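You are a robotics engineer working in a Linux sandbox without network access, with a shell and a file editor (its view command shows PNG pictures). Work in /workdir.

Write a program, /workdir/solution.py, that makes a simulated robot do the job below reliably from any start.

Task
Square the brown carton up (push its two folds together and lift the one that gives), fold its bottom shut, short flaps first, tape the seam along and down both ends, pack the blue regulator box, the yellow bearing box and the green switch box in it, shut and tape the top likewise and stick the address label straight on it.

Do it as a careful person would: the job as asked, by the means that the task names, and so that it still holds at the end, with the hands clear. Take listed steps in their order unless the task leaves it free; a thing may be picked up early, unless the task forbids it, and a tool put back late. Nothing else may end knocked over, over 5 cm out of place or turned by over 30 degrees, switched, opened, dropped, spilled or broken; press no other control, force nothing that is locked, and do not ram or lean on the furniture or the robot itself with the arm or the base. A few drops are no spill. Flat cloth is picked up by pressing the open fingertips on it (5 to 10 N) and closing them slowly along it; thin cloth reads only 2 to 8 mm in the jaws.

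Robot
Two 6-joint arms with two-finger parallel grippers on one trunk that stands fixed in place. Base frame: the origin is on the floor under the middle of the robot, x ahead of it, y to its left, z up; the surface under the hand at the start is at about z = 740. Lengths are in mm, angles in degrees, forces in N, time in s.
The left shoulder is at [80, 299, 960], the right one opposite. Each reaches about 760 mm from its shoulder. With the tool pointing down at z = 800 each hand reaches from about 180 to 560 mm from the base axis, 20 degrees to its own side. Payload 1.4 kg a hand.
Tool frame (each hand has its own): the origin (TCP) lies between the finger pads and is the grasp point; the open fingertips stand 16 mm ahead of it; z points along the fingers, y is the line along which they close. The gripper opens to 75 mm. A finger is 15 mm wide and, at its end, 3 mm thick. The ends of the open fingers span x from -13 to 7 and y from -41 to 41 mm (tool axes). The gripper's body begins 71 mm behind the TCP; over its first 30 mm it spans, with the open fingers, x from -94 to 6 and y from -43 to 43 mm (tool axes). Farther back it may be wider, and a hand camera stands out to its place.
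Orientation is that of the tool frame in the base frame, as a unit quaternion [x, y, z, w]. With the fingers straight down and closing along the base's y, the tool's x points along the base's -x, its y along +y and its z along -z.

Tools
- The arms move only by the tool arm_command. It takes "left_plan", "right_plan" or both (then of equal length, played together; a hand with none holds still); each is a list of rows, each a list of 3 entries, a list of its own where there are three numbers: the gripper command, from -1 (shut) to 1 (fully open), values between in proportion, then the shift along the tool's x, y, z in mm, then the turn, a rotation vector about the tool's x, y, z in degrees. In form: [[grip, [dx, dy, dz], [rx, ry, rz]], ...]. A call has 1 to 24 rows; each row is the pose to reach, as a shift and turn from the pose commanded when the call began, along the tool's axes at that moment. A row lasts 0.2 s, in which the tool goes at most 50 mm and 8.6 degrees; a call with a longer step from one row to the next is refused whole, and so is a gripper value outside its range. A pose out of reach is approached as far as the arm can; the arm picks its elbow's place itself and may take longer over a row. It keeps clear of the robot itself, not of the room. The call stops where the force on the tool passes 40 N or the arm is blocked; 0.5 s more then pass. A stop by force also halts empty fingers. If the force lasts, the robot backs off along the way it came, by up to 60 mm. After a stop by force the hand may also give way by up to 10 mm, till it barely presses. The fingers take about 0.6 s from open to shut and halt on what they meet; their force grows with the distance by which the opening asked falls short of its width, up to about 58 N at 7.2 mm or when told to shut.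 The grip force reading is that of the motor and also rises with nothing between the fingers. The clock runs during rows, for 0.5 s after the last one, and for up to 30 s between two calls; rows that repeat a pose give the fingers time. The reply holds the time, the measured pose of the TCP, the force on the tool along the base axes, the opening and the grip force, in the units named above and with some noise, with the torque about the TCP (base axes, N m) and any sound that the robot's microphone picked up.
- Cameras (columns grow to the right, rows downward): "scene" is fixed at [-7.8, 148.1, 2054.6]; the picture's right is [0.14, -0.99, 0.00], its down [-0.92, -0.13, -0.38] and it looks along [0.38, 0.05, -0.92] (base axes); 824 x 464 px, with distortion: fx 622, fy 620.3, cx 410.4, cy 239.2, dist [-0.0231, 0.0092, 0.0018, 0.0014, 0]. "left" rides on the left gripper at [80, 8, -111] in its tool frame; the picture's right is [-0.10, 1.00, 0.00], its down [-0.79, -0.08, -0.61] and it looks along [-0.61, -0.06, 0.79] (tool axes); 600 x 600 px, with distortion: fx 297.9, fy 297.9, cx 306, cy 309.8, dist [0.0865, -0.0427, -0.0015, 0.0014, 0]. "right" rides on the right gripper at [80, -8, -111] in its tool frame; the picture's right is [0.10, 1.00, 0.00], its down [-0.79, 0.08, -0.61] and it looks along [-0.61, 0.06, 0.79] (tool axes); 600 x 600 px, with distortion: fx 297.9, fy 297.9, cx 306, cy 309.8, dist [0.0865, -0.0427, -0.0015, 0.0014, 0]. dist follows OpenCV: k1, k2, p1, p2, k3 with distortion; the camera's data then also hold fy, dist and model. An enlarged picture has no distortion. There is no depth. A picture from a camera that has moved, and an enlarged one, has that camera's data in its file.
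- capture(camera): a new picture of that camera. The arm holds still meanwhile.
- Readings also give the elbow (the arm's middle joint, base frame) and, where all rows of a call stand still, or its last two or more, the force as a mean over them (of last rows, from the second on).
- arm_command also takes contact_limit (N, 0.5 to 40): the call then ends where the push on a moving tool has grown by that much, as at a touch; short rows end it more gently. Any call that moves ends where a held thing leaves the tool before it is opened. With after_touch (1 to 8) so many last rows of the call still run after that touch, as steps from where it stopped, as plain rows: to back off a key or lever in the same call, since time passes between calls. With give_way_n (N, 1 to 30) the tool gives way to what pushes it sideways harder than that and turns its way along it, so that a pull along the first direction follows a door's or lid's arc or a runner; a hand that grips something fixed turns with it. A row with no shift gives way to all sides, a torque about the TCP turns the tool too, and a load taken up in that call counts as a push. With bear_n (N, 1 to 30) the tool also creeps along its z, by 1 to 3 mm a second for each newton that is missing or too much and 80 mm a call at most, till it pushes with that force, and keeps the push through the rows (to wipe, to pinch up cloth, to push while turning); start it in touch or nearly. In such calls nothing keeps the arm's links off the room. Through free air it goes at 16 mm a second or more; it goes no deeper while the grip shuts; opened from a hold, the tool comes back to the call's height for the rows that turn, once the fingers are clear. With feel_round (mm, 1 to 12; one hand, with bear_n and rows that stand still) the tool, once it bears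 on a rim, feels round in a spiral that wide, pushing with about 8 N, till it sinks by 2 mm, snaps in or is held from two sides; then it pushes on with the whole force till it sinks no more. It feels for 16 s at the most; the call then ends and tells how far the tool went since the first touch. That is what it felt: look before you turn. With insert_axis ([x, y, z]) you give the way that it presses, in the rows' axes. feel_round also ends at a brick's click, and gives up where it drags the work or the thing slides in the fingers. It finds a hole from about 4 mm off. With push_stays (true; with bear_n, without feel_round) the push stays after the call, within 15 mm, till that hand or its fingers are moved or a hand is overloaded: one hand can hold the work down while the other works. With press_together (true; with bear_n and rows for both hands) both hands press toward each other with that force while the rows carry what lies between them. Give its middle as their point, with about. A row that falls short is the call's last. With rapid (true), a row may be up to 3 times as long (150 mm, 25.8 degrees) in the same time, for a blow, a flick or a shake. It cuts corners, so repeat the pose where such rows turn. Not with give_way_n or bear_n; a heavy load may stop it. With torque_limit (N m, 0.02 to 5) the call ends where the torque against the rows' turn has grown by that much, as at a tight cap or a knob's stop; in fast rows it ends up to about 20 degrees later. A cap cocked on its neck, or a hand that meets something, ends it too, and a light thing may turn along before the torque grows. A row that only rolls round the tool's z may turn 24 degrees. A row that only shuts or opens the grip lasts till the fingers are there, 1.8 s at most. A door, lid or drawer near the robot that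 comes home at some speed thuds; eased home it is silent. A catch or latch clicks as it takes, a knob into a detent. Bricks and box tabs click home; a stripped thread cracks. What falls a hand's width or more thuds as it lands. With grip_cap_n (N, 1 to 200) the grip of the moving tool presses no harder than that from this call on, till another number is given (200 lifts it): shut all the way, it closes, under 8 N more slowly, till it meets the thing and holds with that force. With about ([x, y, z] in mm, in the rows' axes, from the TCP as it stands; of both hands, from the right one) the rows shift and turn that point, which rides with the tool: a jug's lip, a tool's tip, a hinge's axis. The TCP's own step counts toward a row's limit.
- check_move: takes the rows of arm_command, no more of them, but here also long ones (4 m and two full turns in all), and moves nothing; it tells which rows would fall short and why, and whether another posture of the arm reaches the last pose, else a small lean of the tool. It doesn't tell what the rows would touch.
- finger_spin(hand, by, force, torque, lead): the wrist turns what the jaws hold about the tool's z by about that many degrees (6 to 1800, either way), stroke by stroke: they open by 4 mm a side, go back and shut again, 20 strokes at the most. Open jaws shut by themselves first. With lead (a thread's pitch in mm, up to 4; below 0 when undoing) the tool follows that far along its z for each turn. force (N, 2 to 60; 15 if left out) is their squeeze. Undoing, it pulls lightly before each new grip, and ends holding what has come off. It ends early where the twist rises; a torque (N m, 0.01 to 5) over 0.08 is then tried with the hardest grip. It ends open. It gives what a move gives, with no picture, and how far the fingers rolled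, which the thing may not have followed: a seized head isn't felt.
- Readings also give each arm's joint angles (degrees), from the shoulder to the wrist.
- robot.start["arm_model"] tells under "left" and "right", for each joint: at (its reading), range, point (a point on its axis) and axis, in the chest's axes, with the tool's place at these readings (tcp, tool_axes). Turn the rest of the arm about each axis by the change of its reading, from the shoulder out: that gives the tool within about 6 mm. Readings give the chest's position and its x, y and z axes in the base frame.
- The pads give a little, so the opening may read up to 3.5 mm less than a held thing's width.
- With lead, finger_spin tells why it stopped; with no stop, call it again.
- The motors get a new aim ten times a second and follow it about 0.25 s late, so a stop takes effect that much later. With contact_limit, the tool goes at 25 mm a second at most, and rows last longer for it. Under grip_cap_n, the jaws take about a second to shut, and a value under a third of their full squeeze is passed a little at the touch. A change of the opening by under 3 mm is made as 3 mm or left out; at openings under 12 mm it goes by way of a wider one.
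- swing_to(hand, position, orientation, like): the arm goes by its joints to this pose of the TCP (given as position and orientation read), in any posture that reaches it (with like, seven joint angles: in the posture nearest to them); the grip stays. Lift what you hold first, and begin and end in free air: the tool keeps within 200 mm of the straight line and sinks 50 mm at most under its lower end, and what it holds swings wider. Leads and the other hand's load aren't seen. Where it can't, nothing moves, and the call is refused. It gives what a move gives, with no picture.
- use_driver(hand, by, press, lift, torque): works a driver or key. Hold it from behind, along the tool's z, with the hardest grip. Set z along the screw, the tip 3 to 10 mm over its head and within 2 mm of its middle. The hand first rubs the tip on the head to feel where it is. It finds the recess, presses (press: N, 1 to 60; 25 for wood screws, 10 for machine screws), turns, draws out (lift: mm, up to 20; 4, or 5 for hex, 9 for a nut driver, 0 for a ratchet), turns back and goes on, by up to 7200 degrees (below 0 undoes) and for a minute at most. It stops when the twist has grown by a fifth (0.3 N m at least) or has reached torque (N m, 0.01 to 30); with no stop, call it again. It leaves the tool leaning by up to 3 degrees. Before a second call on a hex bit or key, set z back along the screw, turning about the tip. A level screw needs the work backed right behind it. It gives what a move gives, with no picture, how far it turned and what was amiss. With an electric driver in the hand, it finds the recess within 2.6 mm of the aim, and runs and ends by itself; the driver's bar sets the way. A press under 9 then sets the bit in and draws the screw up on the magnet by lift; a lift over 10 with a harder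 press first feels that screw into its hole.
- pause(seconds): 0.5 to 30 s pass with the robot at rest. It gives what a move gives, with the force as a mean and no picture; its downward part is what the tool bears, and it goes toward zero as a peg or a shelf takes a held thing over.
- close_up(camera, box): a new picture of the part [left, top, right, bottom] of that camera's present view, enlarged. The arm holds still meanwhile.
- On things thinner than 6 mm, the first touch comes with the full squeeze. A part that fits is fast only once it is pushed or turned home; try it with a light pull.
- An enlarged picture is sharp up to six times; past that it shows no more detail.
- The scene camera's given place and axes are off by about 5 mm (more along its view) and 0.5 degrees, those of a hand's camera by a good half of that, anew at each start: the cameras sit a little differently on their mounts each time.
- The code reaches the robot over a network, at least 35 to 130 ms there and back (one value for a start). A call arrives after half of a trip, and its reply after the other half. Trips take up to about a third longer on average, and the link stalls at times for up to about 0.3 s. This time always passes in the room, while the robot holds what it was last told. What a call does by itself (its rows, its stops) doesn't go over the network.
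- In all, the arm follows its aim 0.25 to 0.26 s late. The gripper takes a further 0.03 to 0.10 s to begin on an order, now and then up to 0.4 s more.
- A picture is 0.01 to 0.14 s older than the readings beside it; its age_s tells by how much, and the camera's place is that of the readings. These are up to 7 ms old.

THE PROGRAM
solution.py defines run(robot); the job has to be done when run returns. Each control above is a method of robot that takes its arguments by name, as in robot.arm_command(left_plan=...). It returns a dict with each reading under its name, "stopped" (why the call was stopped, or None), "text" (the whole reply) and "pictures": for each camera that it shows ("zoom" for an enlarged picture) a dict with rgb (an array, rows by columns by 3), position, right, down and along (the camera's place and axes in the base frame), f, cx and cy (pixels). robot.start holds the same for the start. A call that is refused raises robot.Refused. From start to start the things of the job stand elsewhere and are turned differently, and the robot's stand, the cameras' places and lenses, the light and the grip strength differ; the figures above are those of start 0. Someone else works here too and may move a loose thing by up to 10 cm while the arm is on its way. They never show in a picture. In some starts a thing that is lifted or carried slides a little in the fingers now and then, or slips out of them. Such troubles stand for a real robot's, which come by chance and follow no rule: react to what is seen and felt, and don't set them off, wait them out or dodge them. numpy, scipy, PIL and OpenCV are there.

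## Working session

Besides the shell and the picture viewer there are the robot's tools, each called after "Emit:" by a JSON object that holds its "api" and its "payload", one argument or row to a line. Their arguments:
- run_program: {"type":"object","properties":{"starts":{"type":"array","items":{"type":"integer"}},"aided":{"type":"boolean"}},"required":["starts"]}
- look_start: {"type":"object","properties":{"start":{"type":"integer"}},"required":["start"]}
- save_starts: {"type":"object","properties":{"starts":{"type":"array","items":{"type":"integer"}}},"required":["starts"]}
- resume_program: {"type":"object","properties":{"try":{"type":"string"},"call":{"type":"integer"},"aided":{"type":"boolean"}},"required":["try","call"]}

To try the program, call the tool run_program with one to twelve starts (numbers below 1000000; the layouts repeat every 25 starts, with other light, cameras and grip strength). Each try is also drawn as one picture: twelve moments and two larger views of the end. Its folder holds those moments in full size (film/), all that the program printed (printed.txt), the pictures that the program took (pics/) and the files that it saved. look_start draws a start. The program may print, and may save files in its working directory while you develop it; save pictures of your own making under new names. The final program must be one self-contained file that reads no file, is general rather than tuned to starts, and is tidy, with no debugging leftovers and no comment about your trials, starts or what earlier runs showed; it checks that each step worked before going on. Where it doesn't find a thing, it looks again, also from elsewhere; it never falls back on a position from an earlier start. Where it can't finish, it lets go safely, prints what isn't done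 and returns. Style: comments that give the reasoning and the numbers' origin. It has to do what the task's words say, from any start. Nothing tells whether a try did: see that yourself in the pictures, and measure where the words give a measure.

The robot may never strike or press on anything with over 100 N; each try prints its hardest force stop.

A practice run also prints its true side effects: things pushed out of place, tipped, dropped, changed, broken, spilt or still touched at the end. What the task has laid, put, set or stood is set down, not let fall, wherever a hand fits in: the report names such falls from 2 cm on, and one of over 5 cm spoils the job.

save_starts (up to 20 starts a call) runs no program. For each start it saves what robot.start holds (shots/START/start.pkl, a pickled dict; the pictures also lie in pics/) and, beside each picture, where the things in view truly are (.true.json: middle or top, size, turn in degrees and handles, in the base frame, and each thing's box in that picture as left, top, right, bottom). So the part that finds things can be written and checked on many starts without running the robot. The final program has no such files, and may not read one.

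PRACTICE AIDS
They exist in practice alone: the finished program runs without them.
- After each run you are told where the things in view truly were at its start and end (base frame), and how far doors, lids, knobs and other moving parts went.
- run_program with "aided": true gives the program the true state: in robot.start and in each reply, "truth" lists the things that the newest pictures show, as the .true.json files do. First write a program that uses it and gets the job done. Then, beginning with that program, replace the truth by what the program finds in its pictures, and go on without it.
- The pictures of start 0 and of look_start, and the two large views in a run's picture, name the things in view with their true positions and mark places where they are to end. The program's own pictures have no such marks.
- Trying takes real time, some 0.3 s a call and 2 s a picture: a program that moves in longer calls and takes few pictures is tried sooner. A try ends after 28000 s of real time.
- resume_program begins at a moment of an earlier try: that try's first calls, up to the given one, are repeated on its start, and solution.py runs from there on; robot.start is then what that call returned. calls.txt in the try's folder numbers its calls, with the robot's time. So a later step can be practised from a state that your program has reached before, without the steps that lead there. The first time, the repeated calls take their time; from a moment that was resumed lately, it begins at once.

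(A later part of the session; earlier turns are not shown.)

```bash
cd /workdir && sed -n 400,807p src/f_steps.py; cat src/g_run.py
```

```text
    A crease (N m per radian) yields past 11 degrees, to 0.36 of its stiffness. The untaped
    carton shears under any level push, so the force is as nearly downward as 7.5 N allow.
    """
    bend = max(angle, 6)
    across = stiffness * np.radians(min(bend, 11 + 0.36 * (bend - 11))) / FLAP * 1000
    across = min(across, 8.8)  # any more, the wrist trails so far that the robot takes it for blocked
    along = min(across * cosd(angle) / sind(max(angle, 1)), np.sqrt(max(7.5 ** 2 - across ** 2, 0)))
    return (across * (cosd(angle) * inward - sind(angle) * Z)
            - max(along, 0) * (sind(angle) * inward + cosd(angle) * Z))


def on_edge(side, carton, flap, angle, share=1, height=0, yaw=0, lane=0):
    """A hand with the straight side of its shut fingers across a flap's edge."""
    crease, inward = carton.crease(flap)
    outward = sind(angle) * Z - cosd(angle) * inward
    edge = crease + FLAP * (sind(angle) * inward + cosd(angle) * Z) + 1.5 * min(1, angle / 45) * outward
    if flap == "far":  # it can only be drawn toward the hand
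        heading, slant = -inward, np.interp(angle, (0, 40, 90), (68, 62, 52))
    else:
        heading, slant = inward, np.interp(angle, (0, 45, 90, 112, 135, 150), (78, 72, 60, 50, 34, 22))
    R = rot(Z, yaw) @ axes(sind(slant) * heading - cosd(slant) * Z, -Z)
    point = np.subtract(FINGER_BACK, (0, 0, np.interp(angle, (0, 90), (20, 14))))
    T = with_point(edge + height * Z + lane * carton.frame[:3, 0], R, point)
    force = edge_force(inward, angle, 1.15 if flap in ("near", "far") else 0.72)
    return pressing(side, T, share * force, point)


def fold_short_flaps(job):
    """Fold both at once, so that their pushes cancel, and as far in as they go."""
    arms, carton = job.arms, job.look()
    if min(carton.angle("left"), carton.angle("right")) > 70:
        return True

    def hand(side, angle, share=1, height=0):
        yaw = SIGN[side] * np.interp(angle, (30, 90), (20, 6))
        # Over the packed boxes the fingers have room only beyond the middle.
        return on_edge(side, carton, side, angle, share, height, yaw, 20 if carton.other_end else 0)

    arms.travel(jaws=SHUT, **both(lambda side: hand(side, 0, 0, 40)))
    job.confirm(carton)
    job.expect(carton.but(left=88, right=88))
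    arms.move(speed=30, **both(lambda side: [hand(side, 0, 0, -5), hand(side, 0)]))
    # Held for 7 s at their stop, they spring back just to level and let the long flaps pass.
    angles = (10, 20, 30, 45, 60, 75, 90, 105, 120, 130, 138)
    arms.move(speed=50, wait=7, **both(lambda side: [hand(side, angle) for angle in angles]))
    # Shut flaps are hard to see, but the fingers tell: at the stop they are 80 mm below the rim.
    depths = both(lambda side: carton.height - at(arms.where(side), FINGERTIP)[2])
    job.expect(carton.but(**both(lambda side: np.interp(depths[side], (35, 70), (60, 88)))))
    arms.move(speed=100, **both(lambda side: [hand(side, angle, 0, 3) for angle in (138, 120, 100, 80)]
                                + [hand(side, 60, 0, 70)]))


# Any nearer, the hand on the near flap would meet the trunk. Folding draws it 25 mm toward the edge.
FOLDING_PLACE = (440, -30, 10, 125)


def fold_long_flap(job, flap):
    """Fold it shut once. It springs back half way, low enough for one hand to shut both."""
    if job.look().angle(flap) > 38:
        return True
    job.do(place, *FOLDING_PLACE, 15 if flap == "near" else 35)
    arms, carton = job.arms, job.carton
    side, yaw = ("right", 15) if flap == "near" else ("left", -30)

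    def hand(angle, share=1, height=0):
        return {side: on_edge(side, carton, flap, angle, share, height, yaw)}

    def way(angles, *manner):
        return {side: [hand(angle, *manner)[side] for angle in angles]}

    start = max(carton.angle(flap), 0)
    arms.travel(jaws={side: 0}, **hand(start, 0, 45))
    job.confirm(carton)
    job.expect(carton.but(**{flap: 48}), carton.but(**{flap: 25}))
    arms.move(**hand(start, 0, 15))
    arms.move(speed=40, **hand(start, 0, -5))
    angles = [start] + [angle for angle in (5, 10, 15, 20, 30, 40, 50, 60, 70, 80, 90) if angle > start]
    arms.move(speed=50, wait=4, **way(angles))
    arms.move(**way((80, 60, 40), 0, 10))
    arms.move(**hand(30, 0, 50))


# ---------------------------------------------------------------------------- taping

TAPING_PLACE = (425, -50, 17)  # here the gun reaches from the right end wall to the far edge


def holder(S, height, force=0, across=0):
    """The left hand, its jaws across the seam. It also leans against the gun, which would tip the carton."""
    point = (-5, 0, 16)
    R = S[:3, :3] @ rot(X, -np.interp(height, (0, 90), (20, 32))) @ axes(-Z, Y)
    return pressing("left", with_point(at(S, (across, 60, height)), R, point),
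                    -force * (Z + S[:3, 1] / 7), point)


def hold_shut(job, carton):
    """Press both long flaps down with the left hand, one finger on each, beside the tape's lane."""
    arms, S = job.arms, carton.frame
    between_edges = FLAP * (sind(carton.angle("near")) - sind(carton.angle("far"))) / 2
    arms.travel(left=holder(S, 95), jaws={"left": 75})
    job.confirm(carton)
    stages = [(45, 0, 75), (30, 4, 72), (20, 10, 66), (8, 18, 60)]  # height, force and opening
    if carton.taped:
        stages = [(-4, 0, 56), (0, 8, 56)]
    arms.settle("left", holder(S, stages[0][0] + 25, 0, between_edges))
    # The creases need 12 N; the rest keeps the carton from sliding under the gun.
    for height, force, opening in stages + [(0, 27, 56)]:
        arms.move(left=holder(S, height, force, between_edges * height / 45), jaws={"left": opening},
                  speed=60)
    if at(inverse(S) @ arms.where("left"), FINGERTIP)[2] > 12:
        raise Setback("the long flaps do not go down")


def run_gun(job, S):
    """Roll tape up the right end wall and along the seam, and cut it at the far edge."""
    arms = job.arms
    seam = S[:3, 1]
    wall = -HALF_LENGTH - 12  # the roller's middle when it touches the wall

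    def roller_at(along, height, lean, push=0, down=0):
        """The gun nose down, its handle `lean` ahead; the roller pushes along the seam and down."""
        # Unless the carton bears it, its weight bends the wrist and brings the roller 5 mm nearer.
        place = at(S, (across + (0 if down else 5), along, height))
        G = with_point(place, axes(np.cross(Z, seam), -sind(lean) * seam - cosd(lean) * Z), Gun.ROLLER)
        return holding_gun(job, G, (place, down * Z - push * seam))

    def roller():
        return at(inverse(S) @ arms.where("right") @ inverse(TAPING_GRASP), Gun.ROLLER)

    def over_edge():
        # The full push would fling the roller off the carton, so it creeps up and eases.
        for height in range(-2, 35, 6):
            arms.move(right=roller_at(wall, height, -12, np.interp(height, (-2, 10), (4, 2))), speed=30)
            if roller()[2] > 5:
                break
        arms.move(right=[roller_at(-112, 13, -8, 1, 1), roller_at(-105, 11, -5, 0, 8),
                         roller_at(-40, 11, 5, 0, 8)], speed=40)
        if roller()[1] < -70:
            raise Setback("the gun did not get over the edge")

    across, begun = 0, False
    arms.travel(right=roller_at(wall - 40, 20, -12))
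    # The tape needs a push of 5 N within 15 mm of the seam, and bridges no more than 30 mm.
    # As long as it takes hold, it is heard to rip off the roll.
    for across in (0, 10, -10):
        arms.move(right=[roller_at(wall - 25, height, -12) for height in (-15, -65)], speed=80)
        arms.move(right=[roller_at(wall, -65, -12), roller_at(wall, -65, -12, 5)], speed=30)
        wall = roller()[1]
        arms.move(right=[roller_at(wall, height, -12, 6.5) for height in (-65, -2)], speed=40)
        begun |= "rip" in arms.heard
        if begun:
            over_edge()
            if "rip" in arms.heard:
                break
            arms.move(right=[roller_at(-45, 45, 0), roller_at(wall - 40, 45, -12)], speed=80)
    else:  # the gun may have slid in the jaws, so it is put down and taken anew
        arms.move(right=[roller_at(wall - 25, -15, -12), roller_at(wall - 40, 40, -12)], speed=80)
        raise Setback("the tape does not take hold")
    # By now the tape holds the flaps, and the left hand is in the way.
    arms.move(left=[holder(S, 0), pose(20 * seam) @ holder(S, 50)], speed=60)
    arms.rest("left")
    arms.move(right=roller_at(105, 11, 5, 0, 8), speed=60)
    # As the roller drops over the edge, the blade behind it comes down on the tape.
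    arms.move(right=[roller_at(140, 11, 5, 0, 2.5)] + [roller_at(142, -12, 5, 0, down) for down in (2, 6)],
              speed=40)
    arms.move(right=roller_at(145, 40, 5), speed=80)
    arms.move(right=[roller_at(0, 70, 0), roller_at(wall - 40, 60, -12)], speed=120)


def tape_seen(job):
    """Whether tape lies without a gap down the right end wall, along the seam and down the left one.

    Shade and glare change its colour, but it stays warmer than the board beside it, by 0.23 or more.
    """
    S = job.carton.frame

    def taped(points, normal):
        rows = at(S, np.add(points, np.multiply.outer((-8, 8, -42, 42), X)[:, None]))
        contrast = np.zeros(len(points))
        for view in job.seen:
            if unit(view.place()[:3, 3] - rows.mean((0, 1))) @ normal > 0.22:
                warmth = sample(view.map("warmth"), view.project(rows))[..., 0]
                contrast = np.fmax(contrast, warmth[:2].mean(0) - warmth[2:].mean(0))
        return np.sum(contrast < 0.15) < 2

    right, left = [taped([(0, s * HALF_LENGTH, -depth) for depth in range(6, 43, 3)], s * S[:3, 1])
                   for s in (-1, 1)]
    return right, taped([(0, along, 0) for along in range(-110, 111, 5)], Z), left


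def tape(job):
    """The gun lays tape well only up a wall, so each end gets a stroke, with a half turn between."""
    if job.look().taped:
        if not tape_seen(job)[0]:
            job.do(place, *TAPING_PLACE)  # where the cameras see both ends
        right, seam, left = tape_seen(job)
        if right and seam and left:
            return True
        if right:
            job.carton.values[2] += 180  # it looks the same both ways round
    job.do(place, *TAPING_PLACE)
    job.do(move_gun, GUN_PARK)
    carton = job.look()
    hold_shut(job, carton)
    shut = Carton([*carton.values[:4], 90, 90, 90, 90], other_end=carton.other_end, taped=True)
    job.expect(shut)
    job.sight(shut)
    take_gun(job, TAPING_GRASP)
    run_gun(job, shut.frame)
    put_gun(job, GUN_PARK)


# ---------------------------------------------------------------------------- packing

def find_boxes(job):
    for box in job.boxes:
        find_box(job, box)
    return True


def find_box(job, box):
    """Look for a box. Beyond the work area, only the table as far as the boxes is known to be free."""
    job.find(box, radius=300, turn=90)
    job.fence(box.faces(box.values)[..., 1].max() + 8)


def packing_place(job):
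    """Within 390 mm of the left shoulder, or the hand would not reach over the rim."""
    x = job.on_table(395, 100, 60)
    return x, min(100 + 1.8 * (x - 395), 170), 0


def surroundings(job, box, place):
    """The blocks round a box, with the carton at this place give or take 20 mm."""
    T, half = job.carton.but(place).block()
    others = [block for name, block in job.arms.blocks.items() if name not in (box.name, "carton")]
    return others + [(T, half + 20)]


def box_grasp(job, box, place):
    """The most upright grasp of a box that is in reach and has room, and its tilt; or None."""
    height = box.size[2] / 2
    blocks = surroundings(job, box, place)
    on_tool = np.vstack([hand_balls(box.opening), CAMERA_BALLS])
    other_arm = arm_balls("right", joints_for("right", REST["right"]))
    turns = range(0, 360, 90 if box.size[0] == box.size[1] else 180)
    choices = itertools.product(range(-55, 56, 5), range(-15, 16, 5), (0, 8, -8), turns)
    for tilt, crook, skew, turn in sorted(choices, key=lambda c: np.abs(c[:3]) @ (0.1, 0.25, 0.2) + 3 * bool(c[0])):
        # The fingertips stay 4 mm above the table; the box aligns itself between the jaws.
        grasp = pose((0, 0, max(height - 14, 20 - height) + 0.4 * abs(crook)),
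                     rot(Z, turn + skew) @ rot(X, crook) @ DOWN @ rot(Y, tilt))
        way = [raised(box.frame @ grasp, up) for up in (0, 50)]
        if min(margin("left", T) for T in way) > 5:
            balls = np.vstack([moved_balls(way[0], on_tool), arm_balls("left", joints_for("left", way[0]))])
            if clearance(balls, blocks, other_arm) > -2:  # the balls are fatter than the hand
                return grasp, tilt
    return None, None


def draw_nearer(job, box):
    """Hook the fingers over the far upper edge of a box that cannot be grasped, and pull it in.

    A far one comes toward the shoulder, for the reach's sake; a near one not toward the table's edge.
    """
    arms, B = job.arms, box.frame
    outward = unit((B[:3, 3] - arm_base("left") - np.interp(B[0, 3], (450, 650), (380, 0)) * X) * (1, 1, 0))
    reach = (box.size[:2] / 2 / (np.abs(outward @ B[:3, :2]) + 1e-6)).min()
    point = (7, 0, 2)
    T = with_point(at(B, (0, 0, box.size[2] / 2)) + (reach + 8) * outward,
                   axes(sind(50) * outward - cosd(50) * Z, -outward), point)
    pulled = pose(-115 * outward) @ T
    arms.travel(left=pose(45 * Z - 15 * outward) @ T, jaws={"left": 25})
    job.confirm(box)
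    arms.move(left=[raised(T, 10), T, pressing("left", T, -2 * Z, point)], speed=50)
    arms.move(left=pressing("left", pulled, -2 * Z - 2 * outward, point), speed=60)
    box.values[:2] -= 100 * outward[:2]
    arms.move(left=[pose(8 * outward + 10 * Z) @ pulled, raised(pulled, 60)])


def take_box(job, box, grasp):
    """Lift a box; returns by how much the hand is off its middle, along the tool's x."""
    grip(job, "left", box, grasp, box.opening, 20, 50)  # 20 N hold it surely and do not dent it
    off = at(inverse(box.frame @ grasp), job.arms.where("left")[:3, 3])[0]
    job.arms.move(left=raised(box.frame @ grasp, 50))
    return off


def put_box_down(job):
    """Set the held box down where it can be taken from straight above, well clear of the rest."""
    arms = job.arms
    box, grasp = job.held["left"]
    blocks = surroundings(job, box, packing_place(job)) + [job.carton.block()]
    places = [spot(job.on_table(x, y, 55), y, yaw, box.height) for x in range(350, 511, 20)
              for y in range(300, 481, 20) for yaw in (0, 90, 180, 270)]
    places = [B for B in places if (B @ grasp)[1, 1] > 0.9 and margin("left", B @ grasp) > 3]
    B = max(places, key=lambda B: min(
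        [norm(np.maximum(np.abs(at(inverse(T), B[:3, 3])) - half, 0)) for T, half in blocks]
        + [110]) - 0.1 * B[0, 3])
    arms.travel(left=leaned("left", raised(B @ grasp, 50)))
    arms.move(left=B @ grasp, speed=60)
    job.let_go("left", box.opening)
    arms.move(left=leaned("left", raised(B @ grasp, 60)))


def fetch(job, box):
    """Bring a box nearer to where it can be taken from straight above."""
    y = box.values[1]
    if y < job.carton.values[1] + HALF_LENGTH + 75:
        job.do(place, job.before_feeder(425), np.clip(y - 240, -120, -10), 0)
    grasp = box_grasp(job, box, job.carton.values[:3])[0]
    if grasp is None:
        return draw_nearer(job, box)
    take_box(job, box, grasp)
    put_box_down(job)


def pack(job, box, lane, floor):
    """Set a box into the carton, `lane` beyond its middle and `floor` above the table."""
    arms = job.arms
    find_box(job, box)
    grasp, tilt = box_grasp(job, box, packing_place(job))
    # A tilted hand would not fit into the carton, and an arm that reaches behind it leans on the flaps.
    if grasp is None or tilt or box.values[1] < packing_place(job)[1] + HALF_LENGTH + 50:
        return fetch(job, box)
    job.do(place, *packing_place(job), 60)
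    off = take_box(job, box, grasp)
    # The hand is 86 mm wide, so it leans toward the carton's middle.
    crook = -8 * np.sign(lane)
    T = spot(*job.carton.values[:3]) @ pose((lane, 0, floor + box.size[2] / 2 + grasp[2, 3] + 2),
                                             rot(Y, crook) @ axes(-Z, Y)) @ pose((off, 0, 0))
    above = [leaned("left", pose((*T[:2, 3], TABLE + up), T[:3, :3])) for up in (232, 140)]
    arms.travel(left=above[0])
    job.confirm(job.carton)
    arms.move(left=[above[1], raised(T, 15)], speed=120)
    arms.move(left=T, speed=40)
    job.let_go("left", arms.opening("left") + 7)
    arms.move(left=[T @ pose((0, 0, -35)), *above[::-1]], speed=120)
    # Glare may take all colour from its top, but without the box the board would show there.
    view = job.picture("left")
    top = view.project(at(raised(box.frame, floor), face_points(box.local[:1])))
    return np.nan_to_num(sample(view.map("board"), top)[:, 0]).mean() < 0.4


# ---------------------------------------------------------------------------- the label

LABELLING_PLACE = (405, 230, 0, 75)  # leaves the right arm room to lie low behind the label


def at_label(L, along, height):
    """The right hand with its jaws above and below the label's plane, so far from its near end.

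    It points 25 degrees down, which keeps its camera above the carton's top.
    """
    return L @ pose((along - Label.LENGTH / 2, 0, height), rot(Y, 25) @ axes(X, Y))


def peel_label(job):
    """Pinch the end that stands out of the feeder and draw the label straight off."""
    arms, label = job.arms, job.label
    if job.held["right"]:
        arms.rest("right")
        if fit(label, label.values, job.views(label))[0] < label.enough:
            return True
        job.held["right"], arms.carried["right"] = None, np.zeros((0, 4))
    L = job.find(label).frame
    arms.travel(right=at_label(L, -63, 60), jaws={"right": 75})
    job.confirm(label)
    # Wide open, the lower finger passes well under the label. It lifts the end as it shuts; any
    # lower, the sloping jaws would bend the label against the feeder's bar.
    arms.settle("right", at_label(L, -40, 19))
    arms.settle("right", at_label(L, 3, 19), speed=50)
    job.take("right", label, at_label(pose(), 0, 0))
    arms.fingers("right", 0, 5)
    arms.fingers("right", 0, 200)
    arms.move(right=[at_label(L, -back, height)
                     for back, height in ((33, 22), (73, 27), (113, 37), (133, 100))], speed=40)
    arms.blocks["feeder"] = label.block()


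def stick_label(job):
    """Lay the label along the middle of the near long flap and press it on with the left hand."""
    arms, S = job.arms, job.look().frame
    L = S @ pose((-FLAP / 2, 0, 0), rot(Z, 90))

    def thumb(along, height, force=0):
        R = S[:3, :3] @ rot(X, -25) @ axes(-Z, Y)
        return pressing("left", with_point(at(L, (along, 0, height)), R), -force * Z)

    if not job.held["right"]:
        label = job.find(Label((*L[:2, 3], yaw_of(L)), L[2, 3]), radius=60)
        if abs(wrap(label.values[2] - yaw_of(L), 180)) > 8:
            raise Unfinished("the label, which is on but askew")
        return True
    # It droops by 20 degrees, so its far end lands first and the hand draws back as it comes down.
    arms.travel(right=at_label(L, 22, 110))
    job.confirm(job.carton)
    arms.settle("right", at_label(L, 22, 85), speed=50)
    arms.move(right=[at_label(L, *stage) for stage in ((11, 50), (3, 28), (0, 10))], speed=30)
    arms.travel(left=thumb(35, 60), jaws={"left": 45})
    arms.move(left=[thumb(35, 10), thumb(35, 0), thumb(35, 0, 8)], speed=50)
    job.held["right"], arms.carried["right"] = None, np.zeros((0, 4))
    arms.fingers("right", 12)
    arms.move(right=[at_label(L, -30, 16), at_label(L, -55, 40)], speed=30)
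    arms.move(right=at_label(L, -170, 100))
    arms.move(left=[thumb(35, 0), thumb(35, 25)] + [
        thumb(along, height, force) for along in (0, -40)
        for height, force in ((25, 0), (0, 0), (0, 8), (0, 0), (25, 0))], speed=50)
    arms.move(left=thumb(-40, 80))


# ---------------------------------------------------------------------------- the job

def plan(job):
    """The parts of the job in their order, each with its steps and their arguments."""
    blue, yellow, green = job.boxes
    shut = [(fold_short_flaps,), (fold_long_flap, "near"), (fold_long_flap, "far")]
    return {
        "square the carton up": [(find_carton,), (calibrate,), (find_tools,), (move_gun, GUN_PARK),
                                 (drag_flat,), (calibrate,), (open_up,), (square_up,)],
        "fold its bottom shut": [(stand_up,), *shut],
        "tape its bottom": [(tape,)],
        # The short flaps have to swing in between the boxes' ends, so all stand in the middle,
        # the yellow one on the blue. The bottom's two layers are 6 mm thick.
        "pack the boxes": [(tumble,), (find_boxes,), (pack, blue, -32, 7),
                           (pack, yellow, -35, 46), (pack, green, 35, 5)],
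        "fold its top shut": shut,
        "tape its top": [(tape,)],
        "stick the label on": [(place, *LABELLING_PLACE), (peel_label,), (stick_label,)],
        "put the tape gun back": [(return_gun,)],
    }


def return_gun(job):
    return job.gun_home is None or move_gun(job, job.gun_home)


def run(robot):
    job = Job(robot)
    parts = plan(job)
    try:
        for part in list(parts):
            for step in parts[part]:
                job.do(*step)
            del parts[part]
        job.arms.rest()
    except (Unfinished, Setback) as reason:
        print(f"Stopped at {reason}. Not done: {', '.join(parts) or 'nothing'}.")
        job.recover()
```

```bash
cd /workdir && cat src/d_things.py && cat src/c_vision.py
```

```text
# ---------------------------------------------------------------------------- the things

def rectangle(x0, x1, y0, y1, z0, z1=None):
    """A face that is level along x and goes from height z0 at y0 to z1 at y1."""
    z1 = z0 if z1 is None else z1
    return [(x0, y0, z0), (x1, y0, z0), (x1, y1, z1), (x0, y1, z1)]


def cuboid(centre, size):
    square = np.array(rectangle(-1, 1, -1, 1, 1))
    sides = [np.roll(square * (1, 1, s), k, axis=1) for k in range(3) for s in (1, -1)]
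    return np.array(sides) * size / 2 + centre


def face_points(faces, shares=(0.15, 0.5, 0.85)):
    weights = [((1 - u) * (1 - v), u * (1 - v), u * v, (1 - u) * v) for u in shares for v in shares]
    return (np.array(weights) @ faces).reshape(-1, 3)


# The middles of both arms' reach and of the left one's, round which things are first sought.
AHEAD, LEFT = (480, 0, 0), (480, 380, 0)


class Thing:
    """A rigid thing on a level surface. `values` holds its x, y and yaw as last seen."""

    spacing = 8  # mm between the points on its outline
    spread = (40, 40, 20)  # how far its values may be from a guess
    enough, plenty = 0.5, 0.7  # shares of the outline that have to agree, and that end a search

    def __init__(self, name, colour, local, height, values):
        self.name, self.colour, self.local, self.height = name, colour, np.array(local), height
        self.values = np.array(values, float)

    @property
    def frame(self):
        return spot(*self.values[:3], self.height)

    def faces(self, values):
        return at(spot(*values[:3], self.height), self.local)

    def probes(self, values):
        """Points with weights: above 0 where the colour should show, below where it should not."""
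        points = face_points(self.faces(values))
        return points, np.ones(len(points))

    def block(self):
        """A box round the thing, as its pose and half sizes."""
        corners = at(inverse(self.frame), self.faces(self.values)).reshape(-1, 3)
        low, high = corners.min(0), corners.max(0)
        return self.frame @ pose((low + high) / 2), (high - low) / 2


class Box(Thing):
    spacing = 6
    enough, plenty = 0.5, 0.65  # the stickers leave little colour at the ends

    def __init__(self, name, size):
        self.size, self.width, self.opening = np.array(size), size[1], size[1] + 20
        self.balls = np.array([(0, 0, 0, norm(self.size) / 2)])
        super().__init__(name, name.split()[0], cuboid(0, self.size), TABLE + size[2] / 2, LEFT)

    def probes(self, values):
        points = face_points(self.faces(values), (0.08, 0.92))
        return points, np.ones(len(points))


class Gun(Thing):
    """The tape gun on its side: x to its nose, z up. Its red hub and handle are what is sought."""

    ROLLER = np.array([141.5, -50.5, 0])  # the pressing roller's middle; its radius is 12
    WEIGHT, MASS_CENTRE = 4.7, (20, 0, 0)
    width = 20  # of the handle
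    balls = np.array([(-135, -17, 0, 22), (-95, -17, 0, 22), (-55, -17, 0, 22), (39, 9.5, 0, 60),
                      (105, -25, 0, 30), (138, -45, 0, 30)])

    def __init__(self):
        rim = [(39 + 36 * cosd(a), 9.5 + 36 * sind(a), 24) for a in np.arange(0, 390, 15)]
        hub = [[(39, 9.5, 24), *rim[i:i + 3]] for i in range(0, 24, 2)]
        handle = cuboid((-87, -17, 0), np.array([131, 20, 34]))
        super().__init__("tape gun", "red", [*hub, *handle], TABLE + 29, AHEAD)

    def probes(self, values):
        # Without the places beside the handle and round the hub, any big red thing would do.
        red = face_points(self.local, (0.3, 0.7))
        beside = [(x, y, 0) for x in range(-150, -20, 12) for y in (-42, 8)]
        beside += [(39 + 50 * cosd(a), 9.5 + 50 * sind(a), 24) for a in range(0, 360, 12)]
        weights = np.r_[np.ones(len(red)), -np.ones(len(beside))]
        return at(spot(*values[:3], self.height), np.vstack([red, beside])), weights

    def block(self):
        return self.frame, np.array([154, 63, 29])


class Label(Thing):
    """The label, x along it. On its dark feeder, the end toward -x stands out by 30 mm."""

    LENGTH, FEEDER = 114, 75  # the feeder's height
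    width, balls = 0, np.array([(0, 0, -15, 45), (40, 0, -30, 40)])  # it droops from the jaws
    enough, plenty = 0.4, 0.55  # the free end does not stand out from the table

    def __init__(self, values=AHEAD, height=TABLE + FEEDER):
        super().__init__("label", "pale", [rectangle(-57, 57, -38, 38, 0)], height, values)

    def probes(self, values):
        ring = [(x, y, 0) for x in range(-20, 71, 18) for y in (-48, 48)]
        ring += [(70, y, 0) for y in range(-36, 37, 18)]
        inside = face_points(self.local, (0.04, 0.35, 0.65, 0.96))
        signs = np.r_[np.ones(len(inside)), -np.ones(len(ring))]
        return at(spot(*values[:3], self.height), np.vstack([inside, ring])), signs

    def block(self):
        return self.frame @ pose((14, 0, -37)), np.array([72, 60, 38])


# The carton, measured in the pictures: its creases run round 240 x 170, the board is 3 thick, the
# long walls are 102 high and the end walls 94, and all flaps are 85 long.
LONG, WIDE, FLAP = 240, 170, 85
HALF_LENGTH, HALF_WIDTH, HALF_HEIGHT = 123.5, 88, 52.5  # outside, when shut
FLAPS = ("near", "far", "left", "right")


class FlatCarton(Thing):
    """The flat carton. Its frame lies under the middle of the lower long wall, x along the tube.

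    That wall ends at the left fold (y = 120); the right fold is at y = -290.
    """

    spacing = 12
    enough, plenty = 0.6, 0.8

    def __init__(self, values=AHEAD):
        faces = [rectangle(-51, 51, -290, -50, 13), rectangle(-47, 47, -50, 120, 13, 7.5)]
        for s in (1, -1):
            faces += [rectangle(51 * s, 136 * s, -287, -53, 13),
                      rectangle(47 * s, 132 * s, -47, 117, 13, 7.5),
                      rectangle(51 * s, 136 * s, -47, 117, 3)]
        super().__init__("carton", "board", faces, TABLE, values)

    def probes(self, values):
        x, y = np.mgrid[-150:151:30, -310:141:30]
        points = np.dstack([x, y, np.full(x.shape, 10)]).reshape(-1, 3)
        inside = (abs(points[:, 0]) < 136) & (abs(points[:, 1] + 85) < 205)
        return at(spot(*values[:3]), points), np.where(inside, 1, -1)


class Carton(Thing):
    """The opened carton. Values: x, y, yaw, the angle of its corners and those of four flaps.

    Standing, its frame lies on the upper flaps as they will be when shut, y along the seam, and
    the flaps are the upper ones. Lying, it is that of the flat carton, and they are those toward
    the robot. Flap angles count from upright (0) to shut (90).
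    """

    spacing = 12
    enough, plenty = 0.55, 0.75

    def __init__(self, values, lying=False, other_end=0, taped=False):
        self.name, self.colour, self.values = "carton", "board", np.array(values, float)
        self.lying, self.other_end, self.taped = lying, other_end, taped
        self.height = TABLE if lying else TABLE + HALF_HEIGHT + (HALF_HEIGHT if other_end else 136)
        # Tape makes it rigid; without it the corners are soft.
        corners = 1 if taped or other_end else 30 if lying else 8
        self.spread = (40, 40, 20, corners) + ((1, 1, 1, 1) if taped else (20, 20, 6, 6))

    def but(self, place=None, **flaps):
        """The same carton at another x, y and yaw, or with other flap angles."""
        angles = [flaps.get(flap, self.angle(flap)) for flap in FLAPS]
        values = [*(self.values[:3] if place is None else place), self.values[3], *angles]
        return Carton(values, self.lying, self.other_end, self.taped)

    def angle(self, flap):
        return self.values[4 + FLAPS.index(flap)]

    @staticmethod
    def walls(corner):
        """Each wall's middle, the way in from it, and its half width and half height."""
        across = np.array([sind(corner), -cosd(corner), 0])
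        inward = np.cross(across, Z)
        return {"near": (-across * WIDE / 2, X, LONG / 2, 51), "far": (across * WIDE / 2, -X, LONG / 2, 51),
                "left": (Y * LONG / 2, inward, WIDE / 2, 47),
                "right": (-Y * LONG / 2, -inward, WIDE / 2, 47)}

    def tube(self, values):
        """The pose of the tube's middle; z points to the working end."""
        if self.lying:
            middle = (0, -WIDE / 2 * cosd(values[3]), 3 + WIDE / 2 * sind(values[3]))
            return spot(*values[:3]) @ pose(middle, rot(Y, -90))
        return spot(*values[:3], self.height - HALF_HEIGHT)

    def faces(self, values):
        faces = []
        for (middle, inward, half, high), angle in zip(self.walls(values[3]).values(), values[4:]):
            side = np.cross(inward, Z)
            outer, edge = middle - 2.5 * inward, (half + 2) * side
            faces.append([outer + u * edge + v * high * Z for u, v in ((-1, -1), (1, -1), (1, 1), (-1, 1))])
            for up, a in ((Z, angle), (-Z, self.other_end)):
                crease, edge = middle - 1.5 * inward + high * up, (half - 2) * side
                flap = FLAP * (sind(a) * inward + cosd(a) * up)
                faces.append([crease - edge, crease + edge, crease + edge + flap, crease - edge + flap])
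        return at(self.tube(values), faces)

    def crease(self, flap):
        """The middle of an upper flap's crease, and the level way in from it."""
        middle, inward, _, high = self.walls(self.values[3])[flap]
        tube = self.tube(self.values)
        return at(tube, middle - 1.5 * inward + high * Z), tube[:3, :3] @ inward


# ---------------------------------------------------------------------------- pictures

class Calibration:
    """How far the cameras' given places and the joints' readings are off.

    Each camera has a shift and a turn, and each arm six joint offsets. The spreads are those of
    the robot's description: 5 mm and 0.5 degrees for the scene camera, a good half of that for
    a hand's, and a few degrees at the tool. The last three values, shared by the arms, are the
    degrees per N m by which their own weight bends them; a stretched arm hangs 11 mm lower for it.
    """

    SLOTS = {"scene": np.r_[0:6], "left": np.r_[6:18, 30:33], "right": np.r_[18:33]}
    SPREAD = np.array([6] * 3 + [0.5] * 3 + ([4] * 3 + [0.3] * 3 + [1.5] * 3 + [2] * 3) * 2
                      + [0.04, 0.03, 0.1])

    def __init__(self):
        self.values, self.made = np.r_[np.zeros(30), 0.06, 0.1, 0.3], False
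        self.certainty = np.diag(1 / self.SPREAD ** 2)  # the inverse of the covariance
        self.grey = {}  # the table's colour in each camera

    def offsets(self, side, q, values=None):
        mine = (self.values if values is None else values)[self.SLOTS[side]]
        return mine[6:12] + np.r_[0, mine[12:] * own_weight(side, q), 0, 0]

    def correction(self, side, q, values=None):
        """The motion that takes the tool from where it is read to where it is."""
        return tool_at(side, q + self.offsets(side, q, values)) @ inverse(tool_at(side, q))


def unglared(value, light, usual):
    """The glossy things pale where they mirror the lamp; they grow as much brighter than usual."""
    return value * np.clip(light / usual, 1, 2)


# Colours by a = ln(R / B) and b = ln(G / sqrt(R B)), both less the table's, and by brightness as
# a share of the table's. a and b hardly change with light or shade. Measured (a, b): board
# (0.55, 0.06), tape (1.05, 0.12), wooden furniture (0.5, -0.02), red (0.95, -0.38),
# yellow (1.1, 0.37), green (-0.12, 0.4), blue (-0.85, 0). Each ramp lies between neighbours.
# The floor under the table is as brown as board, but darker.
COLOURS = {
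    "table": lambda a, b, light: ramp(light, 0.35, 0.6) * ramp(np.hypot(a, b), 0.3, 0.15),
    "board": lambda a, b, light: (ramp(a, 0.14, 0.42) * ramp(abs(b - 0.11 * a - 0.005), 0.072, 0.045)
                                  * ramp(light, 0.14, 0.27)),
    "warmth": lambda a, b, light: a,
    "red": lambda a, b, light: ramp(unglared(-b, light, 0.6), 0.12, 0.26) * ramp(a, 0.1, 0.25),
    "yellow": lambda a, b, light: ramp(b - 0.11 * a, 0.05, 0.14) * ramp(a, 0.25, 0.55),
    "green": lambda a, b, light: ramp(unglared(b, light, 0.6), 0.1, 0.28) * ramp(a, 0.3, 0.1),
    "blue": lambda a, b, light: ramp(unglared(-a, light, 0.6), 0.2, 0.55),
    "pale": lambda a, b, light: ramp(light, 0.5, 0.95) * ramp(abs(a), 0.42, 0.14),
}


def sample(image, pixels):
    """Values between pixels; nan outside the picture."""
    grid = np.nan_to_num(pixels, nan=-9).astype(np.float32).reshape(-1, pixels.shape[-2], 2)
    values = cv2.remap(image, grid, None, cv2.INTER_LINEAR, borderValue=(np.nan,) * 3)
    return values.reshape(pixels.shape[:-1] + image.shape[2:])


class View:
    """One picture, with its camera's data and with the robot's own parts marked as hidden."""

    def __init__(self, camera, picture, arms):
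        self.camera, self.calibration = camera, arms.calibration
        self.rgb = picture["rgb"]
        self.given = pose(picture["position"],
                          np.column_stack([picture[k] for k in ("right", "down", "along")]))
        self.focal = np.array([picture["f"], picture.get("fy", picture["f"])])
        self.centre = np.array([picture["cx"], picture["cy"]])
        self.lens = picture.get("dist", np.zeros(5))
        self.maps = {}
        if camera in SIDES:
            self.joints, self.tool = arms.read_joints(camera), arms.read(camera)
        balls = both(lambda side: arms.balls(side, arms.true_joints(side)))
        fingers = np.zeros((0, 4))
        if camera in SIDES:
            fingers = moved_balls(arms.where(camera), hand_balls(arms.opening(camera)))
            balls[camera] = arm_balls(camera, arms.true_joints(camera))
        self.hidden = self.covered_by(np.vstack(list(balls.values())))
        self.behind_fingers = self.covered_by(fingers)

    def place(self, values=None):
        """The camera's true pose, by the calibration or by other values for it."""
        values = self.calibration.values if values is None else values
        mine = values[Calibration.SLOTS[self.camera]]
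        if self.camera == "scene":
            return pose(self.given[:3, 3] + mine[:3], rot_by(mine[3:]) @ self.given[:3, :3])
        return (self.calibration.correction(self.camera, self.joints, values)
                @ self.given @ pose(mine[:3], rot_by(mine[3:6])))

    def project(self, points, place=None):
        local = at(inverse(self.place() if place is None else place), points)
        x, y = np.moveaxis(local[..., :2] / np.maximum(local[..., 2:], 1), -1, 0)
        k1, k2, p1, p2, k3 = self.lens
        # Past the picture's corners (r2 = 2.2) the lens polynomial folds back.
        r2 = np.where(x * x + y * y < 2.2, x * x + y * y, np.nan)
        k = 1 + r2 * (k1 + r2 * (k2 + r2 * k3))
        bent = [x * k + 2 * p1 * x * y + p2 * (r2 + 2 * x * x),
                y * k + 2 * p2 * x * y + p1 * (r2 + 2 * y * y)]
        return np.stack(bent, -1) * self.focal + self.centre

    def rays(self):
        """The directions of every sixth pixel, which is fine enough for masks."""
< truncated lines 315-318 >
...hape(-1, 1, 2), np.eye(3), np.array(self.lens))
        return unit(np.dstack([flat.reshape(bent.shape), np.ones(u.shape)])) @ self.place()[:3, :3].T

    def covered_by(self, balls):
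        """The mask of the rays that meet any of the balls, grown by 5 mm."""
        centres = balls[:, :3] - self.place()[:3, 3]
        along = self.rays() @ centres.T
        hit = (along > 0) & ((centres ** 2).sum(1) - along ** 2 < (balls[:, 3] + 5) ** 2)
        return hit.any(-1).astype(np.uint8)

    def hide_behind(self, T, half, height):
        """Also mark the rays that meet a block before they have come down to this height."""
        eye, rays = self.place()[:3, 3], self.rays()
        ends = (np.array([-half, half])[:, None, None] - at(inverse(T), eye)) / (rays @ T[:3, :3])
        enters, leaves = ends.min(0).max(-1), ends.max(0).min(-1)
        self.hidden |= (0 < enters) & (enters < leaves) & (eye[2] + enters * rays[..., 2] > height)

    def full_size(self, mask):
        return cv2.resize(mask, self.rgb.shape[1::-1], interpolation=cv2.INTER_NEAREST) > 0

    def table_colour(self):
        """The median of the brighter, greyer pixels on the table ahead of the robot."""
        x, y = np.mgrid[330:680:10, -300:500:10]
        image = self.rgb.astype(np.float32)
        image[self.full_size(self.hidden | self.behind_fingers)] = np.nan
        seen = sample(image, self.project(np.dstack([x, y, np.full(x.shape, TABLE)])))
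        seen = seen[np.isfinite(seen).all(-1)] + 4
        if len(seen) < 100:
            raise Setback(f"the {self.camera} camera does not see the table")
        seen = seen[seen.mean(1) > 0.6 * np.percentile(seen.mean(1), 75)]
        warmth = np.log(seen[:, 0] / seen[:, 2])
        return np.median(seen[abs(warmth - np.percentile(warmth, 20)) < 0.12], axis=0)

    def map(self, colour):
        """Per pixel: how much it is of this colour (nan where hidden), and its brightness."""
        if colour not in self.maps:
            if self.camera not in self.calibration.grey:
                self.calibration.grey[self.camera] = self.table_colour()
            grey = self.calibration.grey[self.camera].astype(np.float32)
            even = (cv2.GaussianBlur(self.rgb.astype(np.float32), (0, 0), 0.7) + 4) / grey
            r, g, b = cv2.split(np.log(even))
            light = even.mean(-1)
            # The green share is the noisier of the two.
            share = COLOURS[colour](r - b, cv2.GaussianBlur(g - (r + b) / 2, (0, 0), 1), light)
            # The balls are too coarse for the camera's own fingers; those are dark and grey.
            dull = cv2.GaussianBlur((light < 0.55) * (np.hypot(r - b, r - g) < 0.33) * 1.0,
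                                    (0, 0), 1.5) > 0.4
            share[self.full_size(self.hidden) | dull & self.full_size(self.behind_fingers)] = np.nan
            self.maps = {colour: np.dstack([share, light]).astype(np.float32)}
        return self.maps[colour]


def fingertips(views):
    """The pixels of one hand's two open fingertips, each with the point that it shows.

    They tie the camera to the fingers. The brightest of several pictures has only them dark.
    """
    view = views[0]
    light = cv2.GaussianBlur(np.max([v.rgb.mean(-1) for v in views], axis=0), (0, 0), 0.6)
    found = []
    for tip in ((5, 39.5, 16), (5, -39.5, 16)):
        u, v = view.project(at(view.tool, tip), view.given).astype(int)
        window = light[v - 25:v + 35, u - 30:u + 30]
        bright, dark = np.median(window[:10]), np.percentile(window, 10)
        parts = cv2.connectedComponents((window < (bright + dark) / 2).astype(np.uint8))[1]
        if bright > 1.8 * dark and parts[-1].any():
            rows, columns = np.nonzero(parts == np.bincount(parts[-1])[1:].argmax() + 1)
            top = rows.min()
            if top > 3:
                found.append((tip, (u - 30 + columns[rows <= top + 2].mean(), v - 25.5 + top)))
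    return found


# ---------------------------------------------------------------------------- fitting outlines
# A model gives its flat faces, as an array (faces, 4 corners, 3), for a vector of values whose
# first three are x, y and yaw.

def edge_points(faces, spacing):
    """Points along the faces' edges, as the numbers of two corners and the share between them."""
    first = np.arange(faces.size // 3)
    second = first // 4 * 4 + (first + 1) % 4
    corners = faces.reshape(-1, 3)
    counts = np.maximum(norm(corners[first] - corners[second]) // spacing, 1).astype(int)
    share = np.concatenate([(np.arange(n) + 0.5) / n for n in counts])
    return np.repeat(first, counts), np.repeat(second, counts), share[:, None]


def meeting(faces, eye, rays):
    """Which rays from `eye` meet any of the faces."""
    sides = np.cross(faces - eye, np.roll(faces, -1, axis=1) - eye)
    sides *= np.sign(np.einsum("fk,fk->f", sides[:, 0], faces[:, 2] - eye))[:, None, None]
    return (np.einsum("...k,fek->...fe", rays, sides) > 0).all(-1).any(-1)


def outline(faces, a, b, share, eye, focal):
    """Which edge points lie on the outline as seen from `eye`, and the way out from each."""
    corners = faces.reshape(-1, 3)
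    rays = corners[a] * (1 - share) + corners[b] * share - eye
    across = unit(np.cross(rays, corners[b] - corners[a])) * norm(rays)[:, None] / focal
    # Slivers and slits a few pixels wide are lost in the blur.
    near, far = meeting(faces, eye, rays + np.multiply.outer([(-2, 2), (-6, 6)], across))
    on = (near[0] != near[1]) & (near == far).all(0)
    return on, across * np.where(near[0], 1, -1)[:, None]


def find_edges(image, pixels, normals, reach):
    """How far out along each normal the colour ends; nan where it does not, and which were hidden."""
    steps = np.arange(-reach - 5, reach + 6)
    lines = sample(image, pixels[:, None] + steps[:, None] * normals[:, None])
    share, light = lines[..., 0], lines[..., 1]
    n = 2 * reach + 1
    fall = sum(share[:, 5 - k:5 - k + n] - share[:, 5 + k:5 + k + n] for k in (2, 3, 4)) / 3
    fall = np.nan_to_num(fall, nan=-1)
    best = (fall - 0.3 * np.abs(steps[5:-5]) / max(reach, 8)).argmax(1)
    row, window = np.arange(len(best))[:, None], best[:, None] + np.arange(1, 10)
    share, light = share[row, window], light[row, window]
    # Against a dark ground the colour bleeds outward, so brightness has a say in the last pixel.
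    inside = np.minimum(share / np.maximum(share[:, :3].max(1), 0.3)[:, None], 1)
    inside *= ramp(light / light[:, :3].min(1)[:, None], 0.3, 0.8)
    first = inside[:, :4].argmax(1)
    offset = steps[best + 1] - 0.5 + first + (inside * (np.arange(9) >= first[:, None])).sum(1)
    hidden = np.isnan(lines[:, reach:reach + 11, 0]).any(1)
    return np.where(fall[row[:, 0], best] > 0.5, offset, np.nan), hidden


def absorb(slopes, misses, weights, normals):
    """One view's normal equations. The whole view may be off by 0.8 pixels, which is allowed for."""
    A = np.c_[slopes, normals]
    H, g = A.T @ (A * weights[:, None]), A.T @ (misses * weights)
    K = H[:-2, -2:] @ np.linalg.inv(H[-2:, -2:] + np.eye(2) / 0.8 ** 2)
    return H[:-2, :-2] - K @ H[-2:, :-2], g[:-2] - K @ g[-2:]


def fit(model, guess, views, calibrate=False):
    """Move the model till its outline lies on the colour's edges, sought ever less far (mm).

    Returns the share of the outline in sight that agrees, and the values. With `calibrate`, the
    calibration is fitted along with the model, and kept if the outline agrees. Till there is
    one, the views disagree by 20 mm, so it is always fitted along.
    """
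    calibration = views[0].calibration
    n = len(guess)
    start = np.r_[guess, calibration.values]
    prior = np.zeros((len(start), len(start)))
    prior[:n, :n], prior[n:, n:] = np.diag(1.0 / np.square(model.spread)), calibration.certainty
    tips = []
    for side in SIDES if calibrate else ():
        own = [view for view in views if view.camera == side]
        tips += [(own[0], *tip) for tip in fingertips(own)] if own else []
    loose = calibrate or not calibration.made
    free = len(start) if loose else n
    state = start.copy()
    nudges = np.eye(len(start)) * 0.05
    for reach in np.repeat((40, 25, 15, 8, 4, 3) if loose else (25, 15, 8, 4, 3), 2):
        faces = model.faces(state[:n])
        a, b, share = edge_points(faces, model.spacing)
        corners = np.array([faces] + [model.faces((state + d)[:n]) for d in nudges[:n]])
        corners = corners.reshape(n + 1, -1, 3)
        points = corners[:, a] * (1 - share) + corners[:, b] * share
        H, g = prior.copy(), prior @ (start - state)
        agreeing = in_sight = 0
        for view in views:
            place = view.place(state[n:])
            on, outward = outline(faces, a, b, share, place[:3, 3], view.focal[0])
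            on &= np.isfinite(view.project(points[0] + outward, place) + view.project(points[0], place))[:, 0]
            if not on.any():
                continue
            pixels = view.project(points[:, on], place)
            along = view.project(points[0, on] + unit(corners[0, b] - corners[0, a])[on], place)
            normals = unit(np.nan_to_num(along - pixels[0])[:, ::-1] * (1, -1))
            step = view.project(points[0, on] + outward[on], place) - pixels[0]
            normals *= np.sign((normals * step).sum(1))[:, None]
            per_mm = view.focal[0] / norm(points[0, on] - place[:3, 3])
            far = int(np.clip(reach * np.median(per_mm), 4, 60))
            misses, hidden = find_edges(view.map(model.colour), pixels[0], normals, far)
            agreeing += (np.abs(misses[~hidden]) < 1.5 + 2.5 * per_mm[~hidden]).sum()
            in_sight += (~hidden).sum()
            slopes = np.zeros((len(misses), len(start)))
            slopes[:, :n] = ((pixels[1:] - pixels[0]) * normals).sum(-1).T / 0.05
            for i in n + Calibration.SLOTS[view.camera] if loose else ():
                moved = view.project(points[0, on], view.place((state + nudges[i])[n:]))
                slopes[:, i] = ((moved - pixels[0]) * normals).sum(-1) / 0.05
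            good = np.isfinite(misses + slopes.sum(1))
            # An edge is off by 2 pixels and 2.5 mm; far misses count less.
            weights = 1 / ((2 ** 2 + (2.5 * per_mm[good]) ** 2) * (1 + (misses[good] / (0.15 * far + 0.8)) ** 2))
            view_H, view_g = absorb(slopes[good], misses[good], weights, normals[good])
            H, g = H + view_H, g + view_g
        for view, tip, pixel in tips:
            def seen(values):
                mount = values[Calibration.SLOTS[view.camera]]
                return view.project(at(view.tool, tip), view.given @ pose(mount[:3], rot_by(mount[3:6])))
            slopes = np.array([seen((state + d)[n:]) - seen(state[n:]) for d in nudges]) / 0.05
            H, g = H + slopes @ slopes.T, g + slopes @ (pixel - seen(state[n:]))
        state[:free] += np.linalg.solve(H[:free, :free], g[:free])
    # The few points added count against a fit that rests on very little.
    support = agreeing / (in_sight + 8)
    if calibrate and support >= model.enough:
        calibration.values, calibration.made = state[n:], True
        calibration.certainty = H[n:, n:] - H[n:, :n] @ np.linalg.solve(H[:n, :n], H[:n, n:])
    return support, state[:n]


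def search(model, views, radius, turn):
    """The three best places for the model within a radius and a turn, by the colour it covers."""
    guess, step = model.values, model.spacing
    points, weights = model.probes(np.r_[0, 0, 0, guess[3:]])
    n, rim = int(radius // step), int(norm(points[:, :2]).max() // step) + 1
    grid = np.dstack(np.mgrid[-n - rim:n + rim + 1, -n - rim:n + rim + 1]) * step + guess[:2]
    heights = np.round(points[:, 2] / step) * step
    layers = {}
    for height in set(heights):
        plane = np.dstack([grid, np.full(grid.shape[:2], height)])
        seen = np.array([sample(view.map(model.colour), view.project(plane))[..., 0] for view in views])
        # The mean over the views; a place that none of them shows tells a little against.
        layers[height] = (np.nansum(seen, axis=0) + 0.03) / (np.isfinite(seen).sum(0) + 0.1)
    yaws = guess[2] + np.arange(-turn, turn + 1, 10)
    scores = np.zeros((len(yaws), 2 * n + 1, 2 * n + 1))
    for score, yaw in zip(scores, yaws):
        cells = np.round(at(spot(0, 0, yaw), points)[:, :2] / step).astype(int) + rim
        for (i, j), height, weight in zip(cells, heights, weights):
            score += weight * layers[height][i:i + 2 * n + 1, j:j + 2 * n + 1]
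    for _ in range(3):
        k, i, j = np.unravel_index(scores.argmax(), scores.shape)
        yield np.r_[grid[i + rim, j + rim], yaws[k], guess[3:]]
        scores[max(k - 2, 0):k + 3, max(i - 2, 0):i + 3, max(j - 2, 0):j + 3] = -np.inf


def coverage(model, values, views):
    """By how much area the model's silhouette covers more of its colour than of others."""
    faces, total = model.faces(values), 0
    for view in views:
        eye = view.place()[:3, 3]
        seen = view.map(model.colour)[3::6, 3::6, 0][meeting(faces, eye, view.rays())]
        total += np.nansum(seen - 0.5) * (norm(faces.mean((0, 1)) - eye) / view.focal[0]) ** 2
    return total


def locate(models, views, radius, turn):
    """The support, values and model of the best fit: where a model is expected, else round there."""
    def best():
        return max(result[0] for result in results)

    results = [(*fit(model, model.values, views), model) for model in models]
    searches = [search(model, views, radius, turn) for model in models]
    for _ in range(3):
        if best() < models[0].plenty:
            results += [(*fit(model, next(places), views), model) for model, places in zip(models, searches)]
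    # Models that differ by a flap share most of their outline, and a wrong fit can tuck what does
    # not agree behind an arm. So the area decides, and of near equals the first is taken.
    rivals = [result for result in results if result[0] >= min(best(), max(models[0].enough, best() - 0.15))]
    areas = [coverage(model, values, views) for _, values, model in rivals]
    return next(result for result, area in zip(rivals, areas) if area >= max(areas) - 0.02 * abs(area))


def table_edge(views):
    """A frame on the table's near edge, x inward: the line along which its colour begins."""
    x, y = np.mgrid[130:480:3, -250:450:10]
    lines = []
    for turn in range(-50, 51, 2):
        points = at(spot(0, 0, turn), np.dstack([x, y, 0 * x]))
        seen = np.array([sample(view.map("table"), view.project(points))[..., 0] for view in views])
        rise = seen[:, 4:] - seen[:, :-4]
        score = np.nansum(rise, axis=(0, 2)) / (np.isfinite(rise).sum((0, 2)) + 30)
        lines.append((score.max(), turn, x[score.argmax() + 2, 0]))
    score, turn, distance = max(lines)
    if score < 0.3:
        raise Setback("the table's edge is not to be seen")
    return spot(0, 0, turn) @ pose((distance, 0, 0))
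```

```bash
cd /workdir && cat dev/lg.sh; ls runs/085_start103 | head -20; dev/lg.sh 085_start103 | sed -n '1,400p' | awk '$0 ~ /pack|yellow|fold_short/' | tail -40
```

```text
#!/bin/bash
# lg.sh TRY [pattern] : short logs of all starts of a try (default: no move lines)
for d in /workdir/runs/$1_start*; do echo "== $(basename $d)"; if [ -z "$2" ]; then grep -v '^    [0-9]\|^    colour\|roller' $d/log.txt; else grep -E "$2" $d/log.txt; fi | cut -c1-${W:-190} | tail -${N:-60}; done
cal0035.pkl
cal0119.pkl
calls.txt
film
film.png
in0494.jpg
in0567.jpg
in0589.jpg
log.txt
mark0001.pkl
mark0009.pkl
mark0036.pkl
mark0043.pkl
mark0060.pkl
mark0064.pkl
mark0076.pkl
mark0090.pkl
mark0096.pkl
mark0120.pkl
mark0135.pklgrep: /workdir/runs/085_start103_start*/log.txt: No such file or directory
```

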